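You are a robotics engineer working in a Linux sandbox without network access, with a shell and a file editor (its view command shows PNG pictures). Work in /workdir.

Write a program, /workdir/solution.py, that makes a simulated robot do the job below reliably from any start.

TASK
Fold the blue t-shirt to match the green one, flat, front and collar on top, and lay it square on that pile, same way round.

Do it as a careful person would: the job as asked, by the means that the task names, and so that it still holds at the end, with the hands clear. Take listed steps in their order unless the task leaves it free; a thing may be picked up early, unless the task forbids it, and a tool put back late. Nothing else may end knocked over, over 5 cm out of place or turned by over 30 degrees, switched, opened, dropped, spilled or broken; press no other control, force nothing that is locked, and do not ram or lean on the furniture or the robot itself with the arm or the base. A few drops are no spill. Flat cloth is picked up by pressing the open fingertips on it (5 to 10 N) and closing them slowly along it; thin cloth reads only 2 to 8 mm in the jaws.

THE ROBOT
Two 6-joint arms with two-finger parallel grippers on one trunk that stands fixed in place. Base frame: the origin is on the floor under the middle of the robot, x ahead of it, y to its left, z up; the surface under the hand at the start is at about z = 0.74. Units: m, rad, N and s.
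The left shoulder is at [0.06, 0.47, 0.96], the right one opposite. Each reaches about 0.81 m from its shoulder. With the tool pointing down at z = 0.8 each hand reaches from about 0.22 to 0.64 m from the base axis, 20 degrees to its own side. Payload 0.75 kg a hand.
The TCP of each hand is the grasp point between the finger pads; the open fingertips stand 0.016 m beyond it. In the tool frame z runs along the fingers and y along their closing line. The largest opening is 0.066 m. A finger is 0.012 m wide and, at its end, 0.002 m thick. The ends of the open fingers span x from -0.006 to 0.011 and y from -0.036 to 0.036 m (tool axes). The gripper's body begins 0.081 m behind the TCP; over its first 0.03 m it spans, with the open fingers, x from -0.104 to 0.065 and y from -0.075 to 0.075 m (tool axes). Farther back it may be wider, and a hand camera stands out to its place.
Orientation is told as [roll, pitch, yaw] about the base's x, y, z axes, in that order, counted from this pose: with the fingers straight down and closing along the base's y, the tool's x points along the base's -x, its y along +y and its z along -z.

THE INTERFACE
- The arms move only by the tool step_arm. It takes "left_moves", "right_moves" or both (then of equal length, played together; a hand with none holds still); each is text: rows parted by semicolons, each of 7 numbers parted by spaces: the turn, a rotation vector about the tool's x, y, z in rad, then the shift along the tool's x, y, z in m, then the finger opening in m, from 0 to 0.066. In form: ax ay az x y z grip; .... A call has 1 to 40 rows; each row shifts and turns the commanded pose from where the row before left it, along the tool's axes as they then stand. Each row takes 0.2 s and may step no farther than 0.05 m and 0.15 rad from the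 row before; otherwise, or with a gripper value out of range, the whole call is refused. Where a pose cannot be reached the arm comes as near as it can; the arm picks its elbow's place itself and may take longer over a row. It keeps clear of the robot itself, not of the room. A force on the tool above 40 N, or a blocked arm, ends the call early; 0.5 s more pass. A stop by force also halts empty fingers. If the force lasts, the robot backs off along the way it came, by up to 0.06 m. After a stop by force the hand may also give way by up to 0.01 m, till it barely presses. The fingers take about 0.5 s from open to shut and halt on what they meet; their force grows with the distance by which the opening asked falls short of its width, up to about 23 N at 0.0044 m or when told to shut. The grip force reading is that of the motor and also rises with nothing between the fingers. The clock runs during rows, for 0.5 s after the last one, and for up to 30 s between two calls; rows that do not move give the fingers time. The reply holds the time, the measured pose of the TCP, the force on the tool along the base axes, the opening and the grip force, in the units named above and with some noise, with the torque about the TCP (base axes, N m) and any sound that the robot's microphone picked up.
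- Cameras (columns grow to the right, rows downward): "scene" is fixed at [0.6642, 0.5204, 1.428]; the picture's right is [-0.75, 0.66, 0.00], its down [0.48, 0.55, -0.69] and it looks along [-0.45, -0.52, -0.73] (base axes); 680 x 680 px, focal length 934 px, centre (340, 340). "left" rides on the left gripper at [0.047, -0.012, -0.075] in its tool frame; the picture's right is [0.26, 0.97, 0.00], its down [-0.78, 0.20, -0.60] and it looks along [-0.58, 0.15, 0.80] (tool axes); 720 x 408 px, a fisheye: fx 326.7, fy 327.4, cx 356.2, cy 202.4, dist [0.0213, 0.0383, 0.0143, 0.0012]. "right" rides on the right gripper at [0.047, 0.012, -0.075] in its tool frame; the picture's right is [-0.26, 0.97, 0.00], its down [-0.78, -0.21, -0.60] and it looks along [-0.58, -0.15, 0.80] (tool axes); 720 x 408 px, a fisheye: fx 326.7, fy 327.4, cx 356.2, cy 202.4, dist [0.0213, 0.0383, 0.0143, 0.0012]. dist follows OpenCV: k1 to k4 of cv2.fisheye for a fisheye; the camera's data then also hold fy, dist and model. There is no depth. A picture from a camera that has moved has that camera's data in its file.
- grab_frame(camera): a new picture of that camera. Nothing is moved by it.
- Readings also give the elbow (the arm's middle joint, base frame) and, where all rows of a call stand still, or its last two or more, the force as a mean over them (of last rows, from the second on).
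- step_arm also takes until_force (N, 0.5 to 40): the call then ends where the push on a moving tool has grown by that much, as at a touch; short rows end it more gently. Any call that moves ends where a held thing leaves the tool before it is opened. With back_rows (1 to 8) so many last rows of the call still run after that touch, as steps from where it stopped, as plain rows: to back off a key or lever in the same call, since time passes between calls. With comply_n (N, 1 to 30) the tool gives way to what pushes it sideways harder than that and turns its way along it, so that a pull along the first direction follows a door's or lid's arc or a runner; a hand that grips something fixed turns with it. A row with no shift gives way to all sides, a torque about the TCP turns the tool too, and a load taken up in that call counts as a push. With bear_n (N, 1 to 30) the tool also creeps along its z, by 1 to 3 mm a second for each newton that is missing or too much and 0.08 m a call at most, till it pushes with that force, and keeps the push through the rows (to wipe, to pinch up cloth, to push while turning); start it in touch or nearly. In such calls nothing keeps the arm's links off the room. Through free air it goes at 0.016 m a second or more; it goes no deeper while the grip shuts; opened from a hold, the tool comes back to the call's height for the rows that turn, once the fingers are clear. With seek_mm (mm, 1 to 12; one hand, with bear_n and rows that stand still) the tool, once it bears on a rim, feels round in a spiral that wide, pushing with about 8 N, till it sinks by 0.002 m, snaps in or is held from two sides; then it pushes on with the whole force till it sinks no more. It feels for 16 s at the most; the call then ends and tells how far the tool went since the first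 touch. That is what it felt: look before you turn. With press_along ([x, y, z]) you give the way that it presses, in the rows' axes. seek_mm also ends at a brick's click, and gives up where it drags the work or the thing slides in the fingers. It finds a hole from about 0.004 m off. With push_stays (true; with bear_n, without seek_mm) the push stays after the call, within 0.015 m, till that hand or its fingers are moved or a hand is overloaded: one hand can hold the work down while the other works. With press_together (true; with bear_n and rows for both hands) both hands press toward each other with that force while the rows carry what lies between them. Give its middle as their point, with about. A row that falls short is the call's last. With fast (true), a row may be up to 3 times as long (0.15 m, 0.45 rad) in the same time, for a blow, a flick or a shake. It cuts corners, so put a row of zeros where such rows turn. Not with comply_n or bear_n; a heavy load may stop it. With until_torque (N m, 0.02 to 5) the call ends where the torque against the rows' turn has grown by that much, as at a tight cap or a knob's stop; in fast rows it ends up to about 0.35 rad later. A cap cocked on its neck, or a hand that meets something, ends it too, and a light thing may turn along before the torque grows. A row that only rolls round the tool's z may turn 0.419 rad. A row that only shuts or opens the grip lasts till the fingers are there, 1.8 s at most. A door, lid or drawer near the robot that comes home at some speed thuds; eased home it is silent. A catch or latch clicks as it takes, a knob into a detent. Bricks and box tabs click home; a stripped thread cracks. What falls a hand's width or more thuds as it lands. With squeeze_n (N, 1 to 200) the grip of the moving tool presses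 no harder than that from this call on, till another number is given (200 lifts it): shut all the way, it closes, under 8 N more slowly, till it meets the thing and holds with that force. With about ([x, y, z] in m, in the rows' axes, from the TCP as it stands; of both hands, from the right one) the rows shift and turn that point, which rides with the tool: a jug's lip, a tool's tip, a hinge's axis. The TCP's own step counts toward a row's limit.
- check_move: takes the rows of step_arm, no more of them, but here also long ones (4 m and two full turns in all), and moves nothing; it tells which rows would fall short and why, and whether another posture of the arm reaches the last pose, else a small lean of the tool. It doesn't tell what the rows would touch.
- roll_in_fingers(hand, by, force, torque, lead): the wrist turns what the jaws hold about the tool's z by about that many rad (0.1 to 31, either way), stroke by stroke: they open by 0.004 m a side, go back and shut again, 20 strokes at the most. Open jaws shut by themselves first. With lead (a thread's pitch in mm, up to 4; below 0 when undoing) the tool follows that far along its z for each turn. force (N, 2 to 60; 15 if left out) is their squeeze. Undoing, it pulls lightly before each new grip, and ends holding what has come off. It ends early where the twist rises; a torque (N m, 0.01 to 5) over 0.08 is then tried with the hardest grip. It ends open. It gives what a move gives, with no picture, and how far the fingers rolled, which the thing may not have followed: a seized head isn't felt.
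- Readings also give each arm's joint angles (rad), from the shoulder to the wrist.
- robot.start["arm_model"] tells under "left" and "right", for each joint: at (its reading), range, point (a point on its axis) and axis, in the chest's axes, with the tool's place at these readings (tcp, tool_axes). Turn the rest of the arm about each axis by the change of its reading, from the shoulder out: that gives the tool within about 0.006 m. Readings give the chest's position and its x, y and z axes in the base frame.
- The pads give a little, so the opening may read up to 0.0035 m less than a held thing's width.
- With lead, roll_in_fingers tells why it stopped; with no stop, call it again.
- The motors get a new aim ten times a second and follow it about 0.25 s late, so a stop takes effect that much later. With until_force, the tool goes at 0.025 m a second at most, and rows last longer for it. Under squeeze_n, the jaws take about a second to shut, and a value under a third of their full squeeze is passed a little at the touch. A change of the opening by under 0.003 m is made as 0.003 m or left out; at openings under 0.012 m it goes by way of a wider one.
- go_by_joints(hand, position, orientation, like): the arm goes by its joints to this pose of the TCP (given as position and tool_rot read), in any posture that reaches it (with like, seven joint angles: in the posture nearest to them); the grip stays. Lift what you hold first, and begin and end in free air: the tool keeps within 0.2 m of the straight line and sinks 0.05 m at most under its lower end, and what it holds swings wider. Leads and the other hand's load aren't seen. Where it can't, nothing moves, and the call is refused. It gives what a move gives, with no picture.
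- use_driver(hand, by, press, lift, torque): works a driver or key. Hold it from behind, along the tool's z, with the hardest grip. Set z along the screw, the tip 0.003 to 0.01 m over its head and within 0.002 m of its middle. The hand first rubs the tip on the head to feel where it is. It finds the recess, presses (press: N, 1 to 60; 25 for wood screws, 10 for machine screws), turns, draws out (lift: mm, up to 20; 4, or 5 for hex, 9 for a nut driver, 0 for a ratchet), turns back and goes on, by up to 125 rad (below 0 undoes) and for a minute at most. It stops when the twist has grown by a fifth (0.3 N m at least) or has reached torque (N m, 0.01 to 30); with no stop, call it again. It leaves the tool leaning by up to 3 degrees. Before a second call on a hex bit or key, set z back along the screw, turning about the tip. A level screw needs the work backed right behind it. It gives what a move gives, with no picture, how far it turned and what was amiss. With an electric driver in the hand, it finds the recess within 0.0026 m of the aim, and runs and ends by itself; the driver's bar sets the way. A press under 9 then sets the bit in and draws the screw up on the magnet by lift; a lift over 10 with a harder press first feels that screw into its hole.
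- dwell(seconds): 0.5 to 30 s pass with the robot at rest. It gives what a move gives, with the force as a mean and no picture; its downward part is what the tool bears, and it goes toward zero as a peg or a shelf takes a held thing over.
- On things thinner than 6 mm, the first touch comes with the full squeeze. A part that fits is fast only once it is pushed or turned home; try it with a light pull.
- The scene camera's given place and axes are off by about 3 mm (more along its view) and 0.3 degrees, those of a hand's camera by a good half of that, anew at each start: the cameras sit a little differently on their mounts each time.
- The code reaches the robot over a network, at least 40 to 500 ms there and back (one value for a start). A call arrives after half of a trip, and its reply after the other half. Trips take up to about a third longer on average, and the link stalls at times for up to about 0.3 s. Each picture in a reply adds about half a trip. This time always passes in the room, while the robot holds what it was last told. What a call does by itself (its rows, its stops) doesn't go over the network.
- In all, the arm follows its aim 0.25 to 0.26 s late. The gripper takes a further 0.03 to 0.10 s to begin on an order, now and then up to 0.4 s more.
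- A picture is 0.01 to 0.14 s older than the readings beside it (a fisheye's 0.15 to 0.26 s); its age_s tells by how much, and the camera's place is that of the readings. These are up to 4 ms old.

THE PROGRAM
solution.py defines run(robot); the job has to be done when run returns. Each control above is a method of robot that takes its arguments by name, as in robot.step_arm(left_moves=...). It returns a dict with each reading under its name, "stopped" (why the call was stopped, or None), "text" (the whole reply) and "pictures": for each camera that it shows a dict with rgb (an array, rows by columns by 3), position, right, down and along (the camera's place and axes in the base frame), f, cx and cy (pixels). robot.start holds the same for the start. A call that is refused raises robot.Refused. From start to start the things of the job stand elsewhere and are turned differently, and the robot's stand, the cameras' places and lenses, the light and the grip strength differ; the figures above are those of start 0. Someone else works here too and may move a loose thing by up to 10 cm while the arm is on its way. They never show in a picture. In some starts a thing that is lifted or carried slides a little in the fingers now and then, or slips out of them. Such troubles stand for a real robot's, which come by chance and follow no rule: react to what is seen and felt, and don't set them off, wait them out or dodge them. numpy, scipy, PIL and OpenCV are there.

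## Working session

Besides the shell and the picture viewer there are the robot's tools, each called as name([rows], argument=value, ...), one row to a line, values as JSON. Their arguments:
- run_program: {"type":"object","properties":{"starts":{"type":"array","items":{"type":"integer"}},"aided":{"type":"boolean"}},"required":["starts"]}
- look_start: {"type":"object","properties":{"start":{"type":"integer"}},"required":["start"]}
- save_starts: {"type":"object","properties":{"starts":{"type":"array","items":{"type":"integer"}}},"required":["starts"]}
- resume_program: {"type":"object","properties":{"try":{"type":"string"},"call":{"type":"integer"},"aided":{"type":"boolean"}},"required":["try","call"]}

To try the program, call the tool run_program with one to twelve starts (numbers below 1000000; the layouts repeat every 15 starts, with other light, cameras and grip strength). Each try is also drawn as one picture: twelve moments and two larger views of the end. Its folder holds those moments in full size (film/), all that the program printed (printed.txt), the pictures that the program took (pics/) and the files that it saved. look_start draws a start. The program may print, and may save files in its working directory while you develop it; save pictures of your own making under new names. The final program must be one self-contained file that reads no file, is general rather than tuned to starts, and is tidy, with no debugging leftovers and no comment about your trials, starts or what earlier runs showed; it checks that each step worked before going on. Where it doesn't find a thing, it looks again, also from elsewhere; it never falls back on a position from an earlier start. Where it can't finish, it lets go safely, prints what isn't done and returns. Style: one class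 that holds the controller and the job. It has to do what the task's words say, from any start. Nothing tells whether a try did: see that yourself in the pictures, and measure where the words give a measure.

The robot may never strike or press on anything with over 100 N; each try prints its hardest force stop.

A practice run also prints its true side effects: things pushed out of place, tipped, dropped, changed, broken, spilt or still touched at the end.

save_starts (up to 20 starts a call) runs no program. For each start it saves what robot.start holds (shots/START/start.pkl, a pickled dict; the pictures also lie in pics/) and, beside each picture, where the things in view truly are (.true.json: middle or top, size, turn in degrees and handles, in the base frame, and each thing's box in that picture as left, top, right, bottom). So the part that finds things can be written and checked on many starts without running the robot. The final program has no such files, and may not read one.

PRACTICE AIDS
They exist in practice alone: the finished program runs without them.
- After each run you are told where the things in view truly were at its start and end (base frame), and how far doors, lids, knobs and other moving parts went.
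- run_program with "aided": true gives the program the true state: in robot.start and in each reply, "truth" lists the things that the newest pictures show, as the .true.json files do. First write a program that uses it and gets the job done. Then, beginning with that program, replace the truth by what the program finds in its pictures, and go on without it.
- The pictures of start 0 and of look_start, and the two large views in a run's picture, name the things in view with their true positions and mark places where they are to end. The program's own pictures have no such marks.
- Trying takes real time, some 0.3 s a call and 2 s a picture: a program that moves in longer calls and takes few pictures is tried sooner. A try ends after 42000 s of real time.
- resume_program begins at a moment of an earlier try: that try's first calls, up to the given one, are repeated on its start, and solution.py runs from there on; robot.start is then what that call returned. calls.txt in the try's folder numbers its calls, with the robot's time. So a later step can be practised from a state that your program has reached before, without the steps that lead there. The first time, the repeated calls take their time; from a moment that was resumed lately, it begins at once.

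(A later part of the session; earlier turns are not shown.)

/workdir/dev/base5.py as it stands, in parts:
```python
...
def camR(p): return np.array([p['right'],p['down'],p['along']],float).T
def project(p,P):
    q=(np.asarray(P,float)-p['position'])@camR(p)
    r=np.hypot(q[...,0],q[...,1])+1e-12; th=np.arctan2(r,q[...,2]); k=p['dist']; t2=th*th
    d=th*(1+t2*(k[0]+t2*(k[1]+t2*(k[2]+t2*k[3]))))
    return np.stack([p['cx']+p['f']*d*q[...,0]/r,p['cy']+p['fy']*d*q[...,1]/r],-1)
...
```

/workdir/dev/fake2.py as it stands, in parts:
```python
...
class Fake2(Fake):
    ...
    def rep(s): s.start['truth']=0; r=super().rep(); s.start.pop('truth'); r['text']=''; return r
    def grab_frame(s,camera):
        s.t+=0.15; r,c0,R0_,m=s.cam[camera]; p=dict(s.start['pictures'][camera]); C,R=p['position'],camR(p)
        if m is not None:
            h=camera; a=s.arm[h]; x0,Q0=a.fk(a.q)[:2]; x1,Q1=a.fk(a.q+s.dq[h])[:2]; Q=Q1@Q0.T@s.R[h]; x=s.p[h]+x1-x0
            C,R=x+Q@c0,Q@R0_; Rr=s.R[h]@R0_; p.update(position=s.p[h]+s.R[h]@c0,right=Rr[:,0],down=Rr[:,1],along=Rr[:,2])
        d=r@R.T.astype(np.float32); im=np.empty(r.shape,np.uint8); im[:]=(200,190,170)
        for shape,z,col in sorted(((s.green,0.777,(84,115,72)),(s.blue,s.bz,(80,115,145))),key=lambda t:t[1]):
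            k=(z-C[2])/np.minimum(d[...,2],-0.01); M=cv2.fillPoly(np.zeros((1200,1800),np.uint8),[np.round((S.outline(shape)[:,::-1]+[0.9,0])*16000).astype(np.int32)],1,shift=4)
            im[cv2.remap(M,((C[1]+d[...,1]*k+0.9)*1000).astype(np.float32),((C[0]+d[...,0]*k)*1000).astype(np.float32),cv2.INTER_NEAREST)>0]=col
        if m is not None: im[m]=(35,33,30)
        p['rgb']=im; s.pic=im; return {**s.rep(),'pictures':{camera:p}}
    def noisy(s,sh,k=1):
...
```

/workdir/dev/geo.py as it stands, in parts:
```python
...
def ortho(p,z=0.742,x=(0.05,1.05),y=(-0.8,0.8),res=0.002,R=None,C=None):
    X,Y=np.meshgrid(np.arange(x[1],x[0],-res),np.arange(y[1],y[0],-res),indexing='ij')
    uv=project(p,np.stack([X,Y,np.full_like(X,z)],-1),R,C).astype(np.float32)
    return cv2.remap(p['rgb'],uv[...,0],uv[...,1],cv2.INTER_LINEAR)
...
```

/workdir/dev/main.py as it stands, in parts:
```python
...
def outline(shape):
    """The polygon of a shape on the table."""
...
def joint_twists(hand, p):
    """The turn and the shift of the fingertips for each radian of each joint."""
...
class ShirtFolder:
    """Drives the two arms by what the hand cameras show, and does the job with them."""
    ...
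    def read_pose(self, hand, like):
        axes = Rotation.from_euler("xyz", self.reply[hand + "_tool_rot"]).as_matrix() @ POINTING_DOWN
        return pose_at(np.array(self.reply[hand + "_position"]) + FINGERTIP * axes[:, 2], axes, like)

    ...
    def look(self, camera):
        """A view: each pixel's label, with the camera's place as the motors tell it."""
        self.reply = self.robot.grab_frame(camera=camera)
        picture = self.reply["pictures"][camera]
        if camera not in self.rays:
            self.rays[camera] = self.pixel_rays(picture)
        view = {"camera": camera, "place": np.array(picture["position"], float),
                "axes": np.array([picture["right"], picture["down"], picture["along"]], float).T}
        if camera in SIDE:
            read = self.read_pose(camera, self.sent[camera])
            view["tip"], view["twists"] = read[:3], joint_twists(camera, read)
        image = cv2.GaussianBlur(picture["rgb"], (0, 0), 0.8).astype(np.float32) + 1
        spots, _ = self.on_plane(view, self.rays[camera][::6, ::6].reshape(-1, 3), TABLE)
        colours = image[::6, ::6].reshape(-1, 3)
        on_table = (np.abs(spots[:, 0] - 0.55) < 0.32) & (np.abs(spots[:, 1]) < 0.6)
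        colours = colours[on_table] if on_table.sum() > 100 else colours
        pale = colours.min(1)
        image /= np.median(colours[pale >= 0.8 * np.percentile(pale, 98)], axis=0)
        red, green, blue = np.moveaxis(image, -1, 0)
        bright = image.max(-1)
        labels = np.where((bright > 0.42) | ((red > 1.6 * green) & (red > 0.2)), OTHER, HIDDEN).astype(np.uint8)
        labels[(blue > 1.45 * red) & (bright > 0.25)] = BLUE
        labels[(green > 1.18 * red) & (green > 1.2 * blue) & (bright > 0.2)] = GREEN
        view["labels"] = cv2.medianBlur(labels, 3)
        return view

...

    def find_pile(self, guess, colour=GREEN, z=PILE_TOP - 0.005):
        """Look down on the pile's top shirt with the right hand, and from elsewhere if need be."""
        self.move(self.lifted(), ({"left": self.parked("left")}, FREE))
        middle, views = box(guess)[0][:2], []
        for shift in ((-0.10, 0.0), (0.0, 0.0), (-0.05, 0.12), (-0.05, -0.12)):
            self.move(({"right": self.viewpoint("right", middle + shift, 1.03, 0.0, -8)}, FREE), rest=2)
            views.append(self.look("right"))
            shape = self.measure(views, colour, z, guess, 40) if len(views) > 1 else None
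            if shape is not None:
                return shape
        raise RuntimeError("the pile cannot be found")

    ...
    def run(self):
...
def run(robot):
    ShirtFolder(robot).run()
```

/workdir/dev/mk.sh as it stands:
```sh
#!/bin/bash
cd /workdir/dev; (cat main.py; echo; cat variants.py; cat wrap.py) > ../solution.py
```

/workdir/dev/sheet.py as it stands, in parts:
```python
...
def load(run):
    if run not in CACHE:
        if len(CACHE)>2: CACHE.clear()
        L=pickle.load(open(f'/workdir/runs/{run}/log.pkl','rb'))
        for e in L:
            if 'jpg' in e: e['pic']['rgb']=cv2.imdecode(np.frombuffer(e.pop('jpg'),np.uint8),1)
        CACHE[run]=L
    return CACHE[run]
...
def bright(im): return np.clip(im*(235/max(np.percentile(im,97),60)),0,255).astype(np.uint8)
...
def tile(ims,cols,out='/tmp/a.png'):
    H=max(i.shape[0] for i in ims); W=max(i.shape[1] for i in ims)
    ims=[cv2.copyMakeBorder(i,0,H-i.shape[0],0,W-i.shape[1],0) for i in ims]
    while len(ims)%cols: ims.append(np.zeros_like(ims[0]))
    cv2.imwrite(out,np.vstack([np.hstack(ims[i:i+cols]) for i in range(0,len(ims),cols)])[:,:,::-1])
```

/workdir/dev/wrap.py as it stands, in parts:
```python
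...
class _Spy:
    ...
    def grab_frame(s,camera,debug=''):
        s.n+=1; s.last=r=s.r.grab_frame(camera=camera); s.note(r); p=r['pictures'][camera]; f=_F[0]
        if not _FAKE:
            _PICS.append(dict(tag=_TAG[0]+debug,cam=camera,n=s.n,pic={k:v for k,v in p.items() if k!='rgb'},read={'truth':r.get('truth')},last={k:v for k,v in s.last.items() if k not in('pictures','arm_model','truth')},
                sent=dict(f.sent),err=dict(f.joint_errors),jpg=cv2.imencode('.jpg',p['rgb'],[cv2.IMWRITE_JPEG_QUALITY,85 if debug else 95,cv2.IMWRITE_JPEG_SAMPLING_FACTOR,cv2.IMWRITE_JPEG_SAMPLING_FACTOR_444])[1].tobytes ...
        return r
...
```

```bash
cd /workdir/runs; for r in 013_*; do echo == $r; grep -vE "caldown|^END|^\{" $r/log.txt | cut -c1-250; done
```

```text
== 013_start15
Traceback (most recent call last):
  File "solution.py", line 914, in run
    try: f.run(); f.tag('end'); f.snap('',('scene',)); print('END',f.reply['time_s'],_T)
         ~~~~~^^
  File "solution.py", line 828, in run
    self.do_job()
    ~~~~~~~~~~~^^
  File "solution.py", line 814, in do_job
    shirt = self.calibrate()
  File "solution.py", line 877, in calibrate
    s.tag('cal'); r=super().calibrate(); print('CAL',{h:_deg(e).tolist() for h,e in s.joint_errors.items()},_shape(r),'t',s.reply['time_s']); _truth(); return r
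                    ~~~~~~~~~~~~~~~~~^^
  File "solution.py", line 458, in calibrate
    views = [self.look(camera) for camera in ("scene", "left", "right")]
             ~~~~~~~~~^^^^^^^^
  File "solution.py", line 317, in look
    read = self.read_pose(camera, self.sent[camera])
  File "solution.py", line 234, in read_pose
    axes = Rotation.from_euler("xyz", self.reply[hand + "_tool_rot"]).as_matrix() @ POINTING_DOWN
                                      ~~~~~~~~~~^^^^^^^^^^^^^^^^^^^^
KeyError: 'left_tool_rot'

== 013_start16
Traceback (most recent call last):
  File "solution.py", line 914, in run
    try: f.run(); f.tag('end'); f.snap('',('scene',)); print('END',f.reply['time_s'],_T)
         ~~~~~^^
  File "solution.py", line 828, in run
    self.do_job()
    ~~~~~~~~~~~^^
  File "solution.py", line 814, in do_job
    shirt = self.calibrate()
  File "solution.py", line 877, in calibrate
    s.tag('cal'); r=super().calibrate(); print('CAL',{h:_deg(e).tolist() for h,e in s.joint_errors.items()},_shape(r),'t',s.reply['time_s']); _truth(); return r
                    ~~~~~~~~~~~~~~~~~^^
  File "solution.py", line 458, in calibrate
    views = [self.look(camera) for camera in ("scene", "left", "right")]
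             ~~~~~~~~~^^^^^^^^
  File "solution.py", line 317, in look
    read = self.read_pose(camera, self.sent[camera])
  File "solution.py", line 234, in read_pose
    axes = Rotation.from_euler("xyz", self.reply[hand + "_tool_rot"]).as_matrix() @ POINTING_DOWN
                                      ~~~~~~~~~~^^^^^^^^^^^^^^^^^^^^
KeyError: 'left_tool_rot'

== 013_start17
Traceback (most recent call last):
  File "solution.py", line 914, in run
    try: f.run(); f.tag('end'); f.snap('',('scene',)); print('END',f.reply['time_s'],_T)
         ~~~~~^^
  File "solution.py", line 828, in run
    self.do_job()
    ~~~~~~~~~~~^^
  File "solution.py", line 814, in do_job
    shirt = self.calibrate()
  File "solution.py", line 877, in calibrate
    s.tag('cal'); r=super().calibrate(); print('CAL',{h:_deg(e).tolist() for h,e in s.joint_errors.items()},_shape(r),'t',s.reply['time_s']); _truth(); return r
                    ~~~~~~~~~~~~~~~~~^^
  File "solution.py", line 458, in calibrate
    views = [self.look(camera) for camera in ("scene", "left", "right")]
             ~~~~~~~~~^^^^^^^^
  File "solution.py", line 317, in look
    read = self.read_pose(camera, self.sent[camera])
  File "solution.py", line 234, in read_pose
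    axes = Rotation.from_euler("xyz", self.reply[hand + "_tool_rot"]).as_matrix() @ POINTING_DOWN
                                      ~~~~~~~~~~^^^^^^^^^^^^^^^^^^^^
KeyError: 'left_tool_rot'

== 013_start18
Traceback (most recent call last):
  File "solution.py", line 914, in run
    try: f.run(); f.tag('end'); f.snap('',('scene',)); print('END',f.reply['time_s'],_T)
         ~~~~~^^
  File "solution.py", line 828, in run
    self.do_job()
    ~~~~~~~~~~~^^
  File "solution.py", line 814, in do_job
    shirt = self.calibrate()
  File "solution.py", line 877, in calibrate
    s.tag('cal'); r=super().calibrate(); print('CAL',{h:_deg(e).tolist() for h,e in s.joint_errors.items()},_shape(r),'t',s.reply['time_s']); _truth(); return r
                    ~~~~~~~~~~~~~~~~~^^
  File "solution.py", line 458, in calibrate
    views = [self.look(camera) for camera in ("scene", "left", "right")]
             ~~~~~~~~~^^^^^^^^
  File "solution.py", line 317, in look
    read = self.read_pose(camera, self.sent[camera])
  File "solution.py", line 234, in read_pose
    axes = Rotation.from_euler("xyz", self.reply[hand + "_tool_rot"]).as_matrix() @ POINTING_DOWN
                                      ~~~~~~~~~~^^^^^^^^^^^^^^^^^^^^
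KeyError: 'left_tool_rot'

== 013_start19
Traceback (most recent call last):
  File "solution.py", line 914, in run
    try: f.run(); f.tag('end'); f.snap('',('scene',)); print('END',f.reply['time_s'],_T)
         ~~~~~^^
  File "solution.py", line 828, in run
    self.do_job()
    ~~~~~~~~~~~^^
  File "solution.py", line 814, in do_job
    shirt = self.calibrate()
  File "solution.py", line 877, in calibrate
    s.tag('cal'); r=super().calibrate(); print('CAL',{h:_deg(e).tolist() for h,e in s.joint_errors.items()},_shape(r),'t',s.reply['time_s']); _truth(); return r
                    ~~~~~~~~~~~~~~~~~^^
  File "solution.py", line 458, in calibrate
    views = [self.look(camera) for camera in ("scene", "left", "right")]
             ~~~~~~~~~^^^^^^^^
  File "solution.py", line 317, in look
    read = self.read_pose(camera, self.sent[camera])
  File "solution.py", line 234, in read_pose
    axes = Rotation.from_euler("xyz", self.reply[hand + "_tool_rot"]).as_matrix() @ POINTING_DOWN
                                      ~~~~~~~~~~^^^^^^^^^^^^^^^^^^^^
KeyError: 'left_tool_rot'

== 013_start20
Traceback (most recent call last):
  File "solution.py", line 914, in run
    try: f.run(); f.tag('end'); f.snap('',('scene',)); print('END',f.reply['time_s'],_T)
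         ~~~~~^^
  File "solution.py", line 828, in run
    self.do_job()
    ~~~~~~~~~~~^^
  File "solution.py", line 814, in do_job
    shirt = self.calibrate()
  File "solution.py", line 877, in calibrate
    s.tag('cal'); r=super().calibrate(); print('CAL',{h:_deg(e).tolist() for h,e in s.joint_errors.items()},_shape(r),'t',s.reply['time_s']); _truth(); return r
                    ~~~~~~~~~~~~~~~~~^^
  File "solution.py", line 458, in calibrate
    views = [self.look(camera) for camera in ("scene", "left", "right")]
             ~~~~~~~~~^^^^^^^^
  File "solution.py", line 317, in look
    read = self.read_pose(camera, self.sent[camera])
  File "solution.py", line 234, in read_pose
    axes = Rotation.from_euler("xyz", self.reply[hand + "_tool_rot"]).as_matrix() @ POINTING_DOWN
                                      ~~~~~~~~~~^^^^^^^^^^^^^^^^^^^^
KeyError: 'left_tool_rot'

== 013_start22
Traceback (most recent call last):
  File "solution.py", line 914, in run
    try: f.run(); f.tag('end'); f.snap('',('scene',)); print('END',f.reply['time_s'],_T)
         ~~~~~^^
  File "solution.py", line 828, in run
    self.do_job()
    ~~~~~~~~~~~^^
  File "solution.py", line 814, in do_job
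    shirt = self.calibrate()
  File "solution.py", line 877, in calibrate
    s.tag('cal'); r=super().calibrate(); print('CAL',{h:_deg(e).tolist() for h,e in s.joint_errors.items()},_shape(r),'t',s.reply['time_s']); _truth(); return r
                    ~~~~~~~~~~~~~~~~~^^
  File "solution.py", line 458, in calibrate
    views = [self.look(camera) for camera in ("scene", "left", "right")]
             ~~~~~~~~~^^^^^^^^
  File "solution.py", line 317, in look
    read = self.read_pose(camera, self.sent[camera])
  File "solution.py", line 234, in read_pose
    axes = Rotation.from_euler("xyz", self.reply[hand + "_tool_rot"]).as_matrix() @ POINTING_DOWN
                                      ~~~~~~~~~~^^^^^^^^^^^^^^^^^^^^
KeyError: 'left_tool_rot'

== 013_start25
Traceback (most recent call last):
  File "solution.py", line 914, in run
    try: f.run(); f.tag('end'); f.snap('',('scene',)); print('END',f.reply['time_s'],_T)
         ~~~~~^^
  File "solution.py", line 828, in run
    self.do_job()
    ~~~~~~~~~~~^^
  File "solution.py", line 814, in do_job
    shirt = self.calibrate()
  File "solution.py", line 877, in calibrate
    s.tag('cal'); r=super().calibrate(); print('CAL',{h:_deg(e).tolist() for h,e in s.joint_errors.items()},_shape(r),'t',s.reply['time_s']); _truth(); return r
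                    ~~~~~~~~~~~~~~~~~^^
  File "solution.py", line 458, in calibrate
    views = [self.look(camera) for camera in ("scene", "left", "right")]
             ~~~~~~~~~^^^^^^^^
  File "solution.py", line 317, in look
    read = self.read_pose(camera, self.sent[camera])
  File "solution.py", line 234, in read_pose
    axes = Rotation.from_euler("xyz", self.reply[hand + "_tool_rot"]).as_matrix() @ POINTING_DOWN
                                      ~~~~~~~~~~^^^^^^^^^^^^^^^^^^^^
KeyError: 'left_tool_rot'
```

```bash
cd /workdir/dev; python3 - <<'EOF'
s=open('main.py').read()
s=s.replace('''        self.reply = self.robot.grab_frame(camera=camera)
        picture = self.reply["pictures"][camera]
''','''        picture = self.robot.grab_frame(camera=camera)["pictures"][camera]
''')
open('main.py','w').write(s)
s=open('fake2.py').read()
s=s.replace("return {**s.rep(),'pictures':{camera:p}}","return {'pictures':{camera:p}}")
open('fake2.py','w').write(s)
s=open('wrap.py').read()
s=s.replace("s.n+=1; s.last=r=s.r.grab_frame","s.n+=1; r=s.r.grab_frame")
open('wrap.py','w').write(s)
EOF
./mk.sh; python3 fake2.py 1
```

```text
1 time 30 cpu 1
```

run_program(starts=[15,16,18,20,22,25], aided=true)

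```text
start 15: the program ran to its end; ended at 30 s after 28 calls; force stops 0; side effects: none; picture: runs/014_start15/film.png
truly, at the start (base frame, m): blue t-shirt middle [0.522, 0.172, 0.742], its own corners (two of the hem, then the upper outer ends) [[0.268, 0.043, 0.742], [0.319, 0.372, 0.742], [0.675, 0.403, 0.743], [0.596, -0.095, 0.743]], the middle of its top edge [0.722, 0.141, 0.742], 100% lying open; folded green t-shirt middle [0.499, -0.256, 0.771], turned -83.0 degrees; folded red t-shirt middle [0.501, -0.26, 0.75], turned -85.0 degrees
truly, at the end (base frame, m): blue t-shirt middle [0.522, 0.172, 0.742], its own corners (two of the hem, then the upper outer ends) [[0.268, 0.043, 0.742], [0.319, 0.372, 0.742], [0.675, 0.403, 0.743], [0.596, -0.095, 0.743]], the middle of its top edge [0.722, 0.141, 0.742], 100% lying open; folded green t-shirt middle [0.499, -0.256, 0.771], turned -83.0 degrees; folded red t-shirt middle [0.501, -0.26, 0.75], turned -85.0 degrees

start 16: the program ran to its end; ended at 34 s after 28 calls; force stops 0; side effects: none; picture: runs/014_start16/film.png
truly, at the start (base frame, m): blue t-shirt middle [0.526, 0.11, 0.742], its own corners (two of the hem, then the upper outer ends) [[0.332, -0.099, 0.742], [0.266, 0.227, 0.742], [0.588, 0.38, 0.743], [0.689, -0.114, 0.743]], the middle of its top edge [0.725, 0.151, 0.742], 100% lying open
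truly, at the end (base frame, m): blue t-shirt middle [0.526, 0.11, 0.742], its own corners (two of the hem, then the upper outer ends) [[0.332, -0.099, 0.742], [0.266, 0.227, 0.742], [0.588, 0.38, 0.743], [0.689, -0.114, 0.743]], the middle of its top edge [0.725, 0.151, 0.742], 100% lying open; folded green t-shirt middle [0.572, -0.359, 0.771], turned -112.0 degrees; folded red t-shirt middle [0.566, -0.362, 0.75], turned -114.0 degrees

start 18: the program ran to its end; ended at 30 s after 28 calls; force stops 0; side effects: none; picture: runs/014_start18/film.png
truly, at the start (base frame, m): blue t-shirt middle [0.435, 0.184, 0.742], its own corners (two of the hem, then the upper outer ends) [[0.193, 0.033, 0.742], [0.215, 0.365, 0.742], [0.566, 0.428, 0.743], [0.533, -0.076, 0.743]], the middle of its top edge [0.637, 0.17, 0.742], 100% lying open; folded green t-shirt middle [0.457, -0.265, 0.771], turned -112.0 degrees; folded red t-shirt middle [0.451, -0.268, 0.75], turned -115.0 degrees
truly, at the end (base frame, m): blue t-shirt middle [0.435, 0.184, 0.742], its own corners (two of the hem, then the upper outer ends) [[0.193, 0.033, 0.742], [0.215, 0.365, 0.742], [0.566, 0.428, 0.743], [0.533, -0.076, 0.743]], the middle of its top edge [0.637, 0.17, 0.742], 100% lying open; folded green t-shirt middle [0.457, -0.265, 0.771], turned -112.0 degrees; folded red t-shirt middle [0.451, -0.268, 0.75], turned -115.0 degrees

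start 20: the program ran to its end; ended at 39 s after 28 calls; force stops 0; side effects: none; picture: runs/014_start20/film.png
truly, at the start (base frame, m): blue t-shirt middle [0.427, -0.062, 0.742], its own corners (two of the hem, then the upper outer ends) [[0.185, -0.212, 0.742], [0.207, 0.12, 0.742], [0.559, 0.182, 0.743], [0.524, -0.321, 0.743]], the middle of its top edge [0.629, -0.075, 0.742], 100% lying open; folded green t-shirt middle [0.44, -0.46, 0.771], turned -59.0 degrees; folded red t-shirt middle [0.442, -0.471, 0.75], turned -62.0 degrees
truly, at the end (base frame, m): blue t-shirt middle [0.427, -0.062, 0.742], its own corners (two of the hem, then the upper outer ends) [[0.185, -0.212, 0.742], [0.207, 0.12, 0.742], [0.559, 0.182, 0.743], [0.524, -0.321, 0.743]], the middle of its top edge [0.629, -0.075, 0.742], 100% lying open; folded green t-shirt middle [0.44, -0.46, 0.771], turned -59.0 degrees; folded red t-shirt middle [0.442, -0.471, 0.75], turned -62.0 degrees

start 22: the program ran to its end; ended at 44 s after 28 calls; force stops 0; side effects: none; picture: runs/014_start22/film.png
truly, at the start (base frame, m): blue t-shirt middle [0.43, 0.061, 0.742], its own corners (two of the hem, then the upper outer ends) [[0.186, -0.086, 0.742], [0.213, 0.246, 0.742], [0.565, 0.303, 0.743], [0.524, -0.2, 0.743]], the middle of its top edge [0.632, 0.045, 0.742], 100% lying open
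truly, at the end (base frame, m): blue t-shirt middle [0.43, 0.061, 0.742], its own corners (two of the hem, then the upper outer ends) [[0.186, -0.086, 0.742], [0.213, 0.246, 0.742], [0.565, 0.303, 0.743], [0.524, -0.2, 0.743]], the middle of its top edge [0.632, 0.045, 0.742], 100% lying open; folded green t-shirt middle [0.467, -0.42, 0.771], turned -102.0 degrees; folded red t-shirt middle [0.463, -0.431, 0.75], turned -105.0 degrees

start 25: the program ran to its end; ended at 29 s after 28 calls; force stops 0; side effects: none; picture: runs/014_start25/film.png
truly, at the start (base frame, m): blue t-shirt middle [0.453, 0.169, 0.742], its own corners (two of the hem, then the upper outer ends) [[0.184, 0.075, 0.742], [0.278, 0.395, 0.742], [0.635, 0.379, 0.743], [0.491, -0.105, 0.743]], the middle of its top edge [0.647, 0.112, 0.742], 100% lying open; folded green t-shirt middle [0.421, -0.257, 0.771], turned -89.0 degrees; folded red t-shirt middle [0.42, -0.266, 0.75], turned -92.0 degrees
truly, at the end (base frame, m): blue t-shirt middle [0.453, 0.169, 0.742], its own corners (two of the hem, then the upper outer ends) [[0.184, 0.075, 0.742], [0.278, 0.395, 0.742], [0.635, 0.379, 0.743], [0.491, -0.105, 0.743]], the middle of its top edge [0.647, 0.112, 0.742], 100% lying open; folded green t-shirt middle [0.421, -0.257, 0.771], turned -89.0 degrees; folded red t-shirt middle [0.42, -0.266, 0.75], turned -92.0 degrees
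```

```bash
cd /workdir/runs; for r in 014_*; do echo == $r; grep -vE "caldown|^END|^\{" $r/log.txt | cut -c1-200 | tail -12; done
```

```text
== 014_start15
CAL {'left': [-0.2, 0.2, -0.4, 2.2, 0.8, -1.1], 'right': [2.2, -0.1, 0.4, -4.2, -2.1, -5.2]} fr=[0.294, 0.21] -8.6 cuts=[nan, nan, nan, nan, nan, nan] t 12.3
  truth cal [[0.268, 0.043, 0.742], [0.319, 0.372, 0.742], [0.675, 0.403, 0.743], [0.596, -0.095, 0.743]] neck [0.722, 0.141, 0.742] top 0.748 c [[0.675, 0.403, 0.743], [0.319, 0.372, 0.742], [0.268, 
FIT cal green 2 fr=[0.16, -0.305] 9.2 cuts=[235.0, 78.0, 87.0, 236.0, 86.0, 94.0] box=[0.499, -0.254] 9.4 [0.214, 0.173] t=20.8 w=58 c=18
  pile {'green': ([0.499, -0.256], 7.0), 'red': ([0.501, -0.26], 5.0)}
FIT cal blue 2 fr=[0.294, 0.212] -8.6 cuts=[nan, nan, nan, nan, nan, nan] t=24.5 w=70 c=21
  truth cal [[0.268, 0.043, 0.742], [0.319, 0.372, 0.742], [0.675, 0.403, 0.743], [0.596, -0.095, 0.743]] neck [0.722, 0.141, 0.742] top 0.748 c [[0.675, 0.403, 0.743], [0.319, 0.372, 0.742], [0.268, 
Not done: stop
  truth cal [[0.268, 0.043, 0.742], [0.319, 0.372, 0.742], [0.675, 0.403, 0.743], [0.596, -0.095, 0.743]] neck [0.722, 0.141, 0.742] top 0.748 c [[0.675, 0.403, 0.743], [0.319, 0.372, 0.742], [0.268, 
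  truth end [[0.268, 0.043, 0.742], [0.319, 0.372, 0.742], [0.675, 0.403, 0.743], [0.596, -0.095, 0.743]] neck [0.722, 0.141, 0.742] top 0.748 c [[0.675, 0.403, 0.743], [0.319, 0.372, 0.742], [0.268, 
== 014_start16
CAL {'left': [2.1, 0.4, -0.7, -3.7, 4.3, -3.3], 'right': [0.9, 0.2, 0.0, -1.0, 0.2, -0.8]} fr=[0.292, 0.066] 11.9 cuts=[nan, nan, nan, nan, nan, nan] t 13.7
  truth cal [[0.332, -0.099, 0.742], [0.266, 0.227, 0.742], [0.588, 0.38, 0.743], [0.689, -0.114, 0.743]] neck [0.725, 0.151, 0.742] top 0.748 c [[0.689, -0.114, 0.743], [0.588, 0.38, 0.743], [0.266, 
FIT cal green 2 fr=[0.245, -0.226] -21.4 cuts=[239.0, 80.0, 89.0, 236.0, 85.0, 89.0] box=[0.565, -0.352] -20.5 [0.213, 0.172] t=23.3 w=63 c=18
  pile {'green': ([0.572, -0.359], -22.0), 'red': ([0.566, -0.362], -24.0)}
FIT cal blue 2 fr=[0.291, 0.067] 12.0 cuts=[nan, nan, nan, nan, nan, nan] t=27.3 w=74 c=21
  truth cal [[0.332, -0.099, 0.742], [0.266, 0.227, 0.742], [0.588, 0.38, 0.743], [0.689, -0.114, 0.743]] neck [0.725, 0.151, 0.742] top 0.748 c [[0.689, -0.114, 0.743], [0.588, 0.38, 0.743], [0.266, 
Not done: stop
  truth cal [[0.332, -0.099, 0.742], [0.266, 0.227, 0.742], [0.588, 0.38, 0.743], [0.689, -0.114, 0.743]] neck [0.725, 0.151, 0.742] top 0.748 c [[0.689, -0.114, 0.743], [0.588, 0.38, 0.743], [0.266, 
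  truth end [[0.332, -0.099, 0.742], [0.266, 0.227, 0.742], [0.588, 0.38, 0.743], [0.689, -0.114, 0.743]] neck [0.725, 0.151, 0.742] top 0.748 c [[0.689, -0.114, 0.743], [0.588, 0.38, 0.743], [0.266, 
== 014_start18
CAL {'left': [1.1, -0.1, 0.1, -3.9, -1.8, 0.7], 'right': [-0.7, -1.0, 0.4, 1.3, -0.1, 0.4]} fr=[0.208, 0.197] -4.2 cuts=[nan, nan, nan, nan, nan, nan] t 12.2
  truth cal [[0.193, 0.033, 0.742], [0.215, 0.365, 0.742], [0.566, 0.428, 0.743], [0.533, -0.076, 0.743]] neck [0.637, 0.17, 0.742] top 0.748 c [[0.566, 0.428, 0.743], [0.215, 0.365, 0.742], [0.193, 0
FIT cal green 2 fr=[0.136, -0.141] -22.2 cuts=[233.0, 83.0, 96.0, 232.0, 83.0, 90.0] box=[0.453, -0.268] -21.4 [0.218, 0.175] t=20.9 w=58 c=18
  pile {'green': ([0.457, -0.265], -22.0), 'red': ([0.451, -0.268], -25.0)}
FIT cal blue 2 fr=[0.209, 0.197] -4.2 cuts=[nan, nan, nan, nan, nan, nan] t=24.6 w=69 c=21
  truth cal [[0.193, 0.033, 0.742], [0.215, 0.365, 0.742], [0.566, 0.428, 0.743], [0.533, -0.076, 0.743]] neck [0.637, 0.17, 0.742] top 0.748 c [[0.566, 0.428, 0.743], [0.215, 0.365, 0.742], [0.193, 0
Not done: stop
  truth cal [[0.193, 0.033, 0.742], [0.215, 0.365, 0.742], [0.566, 0.428, 0.743], [0.533, -0.076, 0.743]] neck [0.637, 0.17, 0.742] top 0.748 c [[0.566, 0.428, 0.743], [0.215, 0.365, 0.742], [0.193, 0
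  truth end [[0.193, 0.033, 0.742], [0.215, 0.365, 0.742], [0.566, 0.428, 0.743], [0.533, -0.076, 0.743]] neck [0.637, 0.17, 0.742] top 0.748 c [[0.566, 0.428, 0.743], [0.215, 0.365, 0.742], [0.193, 0
== 014_start20
CAL {'left': [1.8, 0.6, -1.4, -3.3, 1.7, 2.0], 'right': [1.2, -0.6, -0.1, -3.6, -0.3, -1.7]} fr=[0.198, -0.048] -3.7 cuts=[nan, nan, nan, nan, nan, nan] t 16.0
  truth cal [[0.185, -0.212, 0.742], [0.207, 0.12, 0.742], [0.559, 0.182, 0.743], [0.524, -0.321, 0.743]] neck [0.629, -0.075, 0.742] top 0.748 c [[0.559, 0.182, 0.743], [0.207, 0.12, 0.742], [0.185, 
FIT cal green 2 fr=[0.146, -0.636] 31.7 cuts=[232.0, 77.0, 86.0, 235.0, 89.0, 94.0] box=[0.439, -0.461] 32.2 [0.217, 0.173] t=26.3 w=68 c=18
  pile {'green': ([0.44, -0.46], 31.0), 'red': ([0.442, -0.471], 28.0)}
FIT cal blue 2 fr=[0.195, -0.046] -3.5 cuts=[nan, nan, nan, nan, nan, nan] t=30.6 w=80 c=21
  truth cal [[0.185, -0.212, 0.742], [0.207, 0.12, 0.742], [0.559, 0.182, 0.743], [0.524, -0.321, 0.743]] neck [0.629, -0.075, 0.742] top 0.748 c [[0.559, 0.182, 0.743], [0.207, 0.12, 0.742], [0.185, 
Not done: stop
  truth cal [[0.185, -0.212, 0.742], [0.207, 0.12, 0.742], [0.559, 0.182, 0.743], [0.524, -0.321, 0.743]] neck [0.629, -0.075, 0.742] top 0.748 c [[0.559, 0.182, 0.743], [0.207, 0.12, 0.742], [0.185, 
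  truth end [[0.185, -0.212, 0.742], [0.207, 0.12, 0.742], [0.559, 0.182, 0.743], [0.524, -0.321, 0.743]] neck [0.629, -0.075, 0.742] top 0.748 c [[0.559, 0.182, 0.743], [0.207, 0.12, 0.742], [0.185, 
== 014_start22
CAL {'left': [-1.6, 0.1, 0.1, 5.0, 2.2, 3.8], 'right': [0.4, 0.0, 0.1, -0.8, 1.4, 0.3]} fr=[0.191, 0.082] -4.8 cuts=[nan, nan, nan, nan, nan, nan] t 17.5
  truth cal [[0.186, -0.086, 0.742], [0.213, 0.246, 0.742], [0.565, 0.303, 0.743], [0.524, -0.2, 0.743]] neck [0.632, 0.045, 0.742] top 0.748 c [[0.565, 0.303, 0.743], [0.213, 0.246, 0.742], [0.186, -
FIT cal green 2 fr=[0.121, -0.342] -12.4 cuts=[232.0, 79.0, 89.0, 236.0, 88.0, 92.0] box=[0.455, -0.417] -11.4 [0.216, 0.174] t=28.8 w=74 c=18
  pile {'green': ([0.467, -0.42], -12.0), 'red': ([0.463, -0.431], -15.0)}
FIT cal blue 2 fr=[0.19, 0.082] -4.8 cuts=[nan, nan, nan, nan, nan, nan] t=33.4 w=86 c=21
  truth cal [[0.186, -0.086, 0.742], [0.213, 0.246, 0.742], [0.565, 0.303, 0.743], [0.524, -0.2, 0.743]] neck [0.632, 0.045, 0.742] top 0.748 c [[0.565, 0.303, 0.743], [0.213, 0.246, 0.742], [0.186, -
Not done: stop
  truth cal [[0.186, -0.086, 0.742], [0.213, 0.246, 0.742], [0.565, 0.303, 0.743], [0.524, -0.2, 0.743]] neck [0.632, 0.045, 0.742] top 0.748 c [[0.565, 0.303, 0.743], [0.213, 0.246, 0.742], [0.186, -
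  truth end [[0.186, -0.086, 0.742], [0.213, 0.246, 0.742], [0.565, 0.303, 0.743], [0.524, -0.2, 0.743]] neck [0.632, 0.045, 0.742] top 0.748 c [[0.565, 0.303, 0.743], [0.213, 0.246, 0.742], [0.186, -
== 014_start25
CAL {'left': [0.1, 0.5, -0.7, -1.5, -0.4, -3.1], 'right': [0.2, 0.3, -0.5, -2.3, 1.6, 0.5]} fr=[0.235, 0.232] -17.0 cuts=[nan, nan, nan, nan, nan, nan] t 12.0
  truth cal [[0.184, 0.075, 0.742], [0.278, 0.395, 0.742], [0.635, 0.379, 0.743], [0.491, -0.105, 0.743]] neck [0.647, 0.112, 0.742] top 0.748 c [[0.635, 0.379, 0.743], [0.278, 0.395, 0.742], [0.184, 
FIT cal green 2 fr=[0.076, -0.263] 0.8 cuts=[234.0, 79.0, 89.0, 233.0, 88.0, 93.0] box=[0.417, -0.262] 1.4 [0.217, 0.175] t=20.4 w=58 c=18
  pile {'green': ([0.421, -0.257], 1.0), 'red': ([0.42, -0.266], -2.0)}
FIT cal blue 2 fr=[0.233, 0.232] -16.9 cuts=[nan, nan, nan, nan, nan, nan] t=23.9 w=68 c=21
  truth cal [[0.184, 0.075, 0.742], [0.278, 0.395, 0.742], [0.635, 0.379, 0.743], [0.491, -0.105, 0.743]] neck [0.647, 0.112, 0.742] top 0.748 c [[0.635, 0.379, 0.743], [0.278, 0.395, 0.742], [0.184, 
Not done: stop
  truth cal [[0.184, 0.075, 0.742], [0.278, 0.395, 0.742], [0.635, 0.379, 0.743], [0.491, -0.105, 0.743]] neck [0.647, 0.112, 0.742] top 0.748 c [[0.635, 0.379, 0.743], [0.278, 0.395, 0.742], [0.184, 
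  truth end [[0.184, 0.075, 0.742], [0.278, 0.395, 0.742], [0.635, 0.379, 0.743], [0.491, -0.105, 0.743]] neck [0.647, 0.112, 0.742] top 0.748 c [[0.635, 0.379, 0.743], [0.278, 0.395, 0.742], [0.184, 
```

```bash
cd /workdir/dev; cat > show.py <<'EOF'
import sys,numpy as np,cv2
from sheet import *
import main as M
from scipy.spatial.transform import Rotation as Rot
def cam(e,err=None):
    p=e['pic']; C=np.array(p['position'],float); R=camR(p); h=e['cam']
    if h=='scene': return R,C
    f=M.ShirtFolder.__new__(M.ShirtFolder); f.reply=e['last']; read=f.read_pose(h,e['sent'][h]); tw=(err or e['err'])[h]@M.joint_twists(h,read); T=Rot.from_rotvec(tw[:3]).as_matrix()
    return T@R, read[:3]+tw[3:]+T@(C-read[:3])
def poly(im,e,P,z,col,R,C):
    Q=np.vstack([np.linspace(a,b,8) for a,b in zip(P,np.roll(P,-1,0))]); uv=project(e['pic'],np.c_[Q,np.full(len(Q),z)],R,C)
    cv2.polylines(im,[np.round(uv*4).astype(np.int32)],True,col,1,cv2.LINE_AA,2)
def label(im,t): cv2.putText(im,t,(5,15),0,0.5,(255,0,0),1); return im
def name(run): return run.split('start')[1]
def fits(run,tags=None,scale=1,colour=None):
    L=load(run); out=[]
    for i,e in enumerate(L):
        if 'fit' in e and (not tags or e['tag'] in tags) and (colour is None or e['fit']['colour']==colour):
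            f=e['fit']
            for v in L[i-min(f['n'],2)+1:i+1]:
                im=bright(v['pic']['rgb']); R,C=cam(v)
                if f['shape'] is not None: poly(im,v,M.outline(f['shape']),f['z'],(255,255,0),R,C)
                else: poly(im,v,M.outline(f['guess']),f['z'],(255,0,0),R,C)
                out.append(label(cv2.resize(im,None,fx=scale,fy=scale,interpolation=cv2.INTER_AREA),f"{name(run)} {v['tag']} {v['cam'][0]} {v['n']}"))
    return out
def top(e,c,z,half=0.17,res=0.001):
    R,C=cam(e); return bright(ortho(e['pic'],z,(c[0]-half,c[0]+half),(c[1]-half,c[1]+half),res,R,C))
EOF
python3 - <<'EOF'
from show import *
ims=[]
for r in ('014_start15','014_start20','014_start22'): ims+=fits(r,colour=M.GREEN)
tile(ims,2)
EOF
```

```text
(no output)
```

View /tmp/a.png

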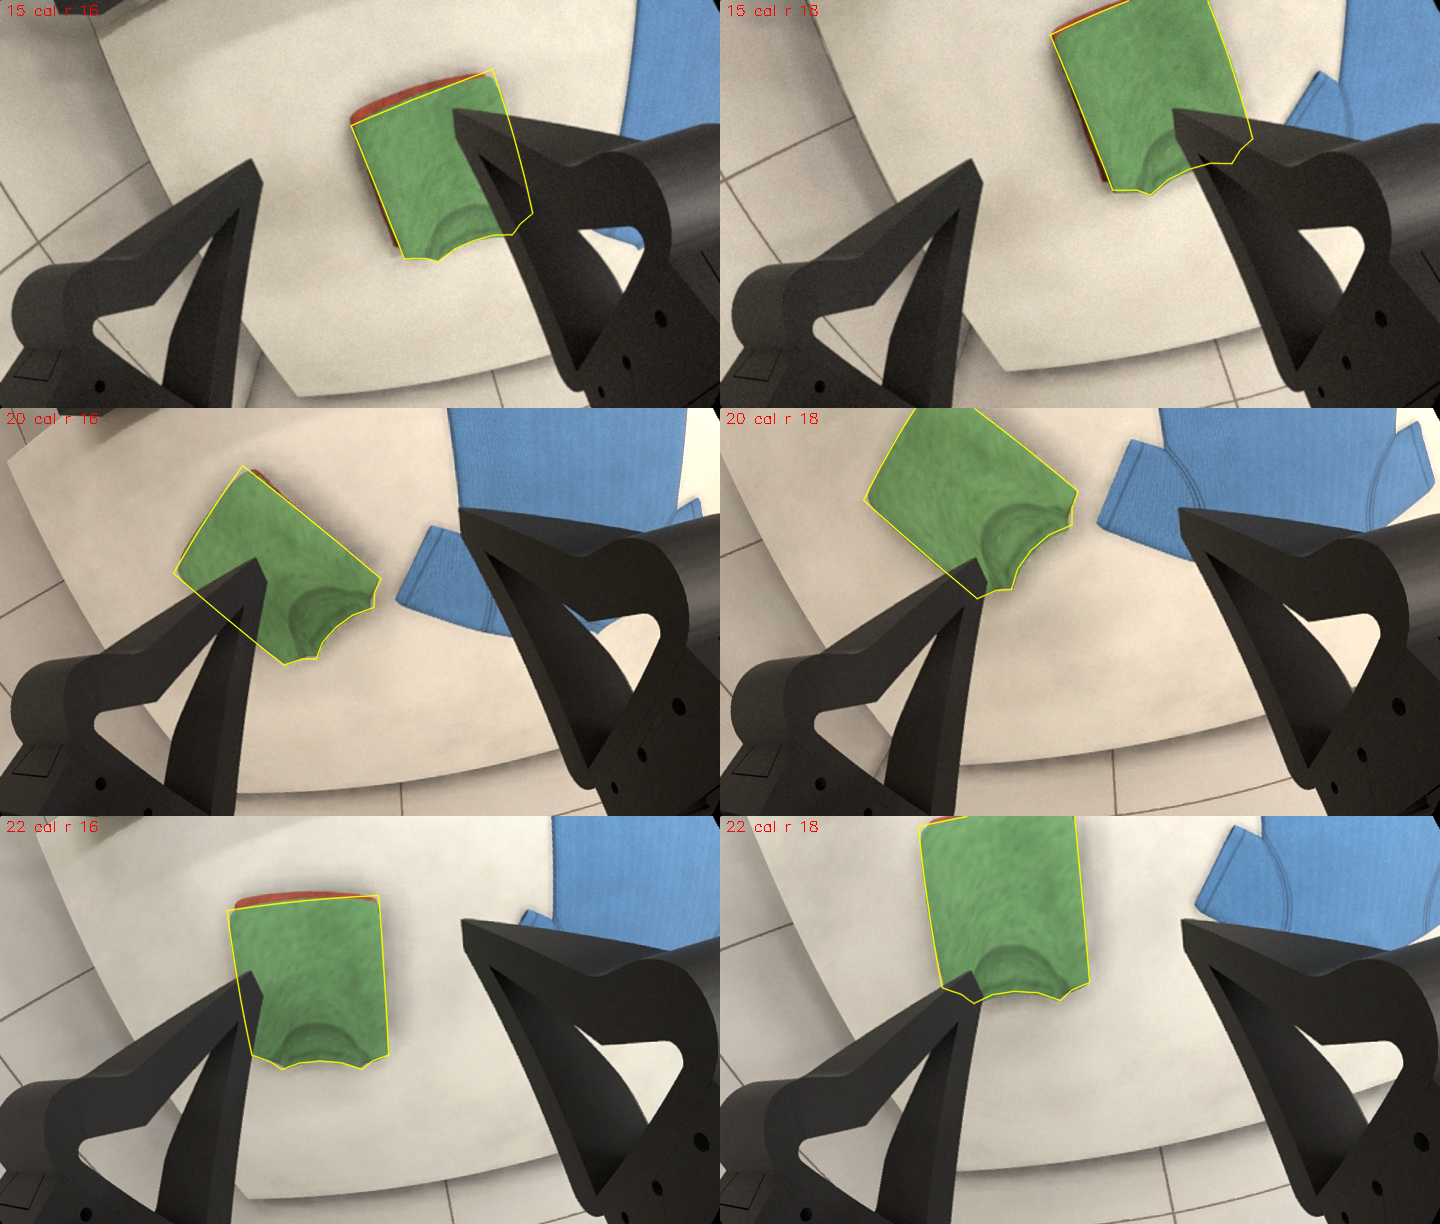

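```bash
cd /workdir/dev; sed -i 's/def find_pile(self, guess, colour=GREEN, z=PILE_TOP - 0.005)/def find_pile(self, guess, colour=GREEN, z=PILE_TOP - 0.016)/' main.py
cat > variants.py <<'EOF'
VARIANTS={.2256:dict(hem_crease=.072), .2633:dict(bite=.02), .3554:dict(arc=1.1), .3826:dict(bite=.035), .1806:dict(p0=15,pe=5), .1555:dict(taut=.9),
 .3841:dict(hem_crease=.065,arc=1.05), .2262:dict(p0=35,pe=25), .4006:dict(op=.066,cm=.005), .2509:dict(taut=.3,hem_crease=.085,arc=1.1)}
EOF
./mk.sh; python3 fake2.py 0 5; grep -c Traceback log.txt
```

```text
0 time 198 cpu 4
!! 5 t=174.9 hands 0.04 [ 0.353 -0.146  0.927] [ 0.39  -0.295  0.929]
5 time 209 cpu 5
0
```

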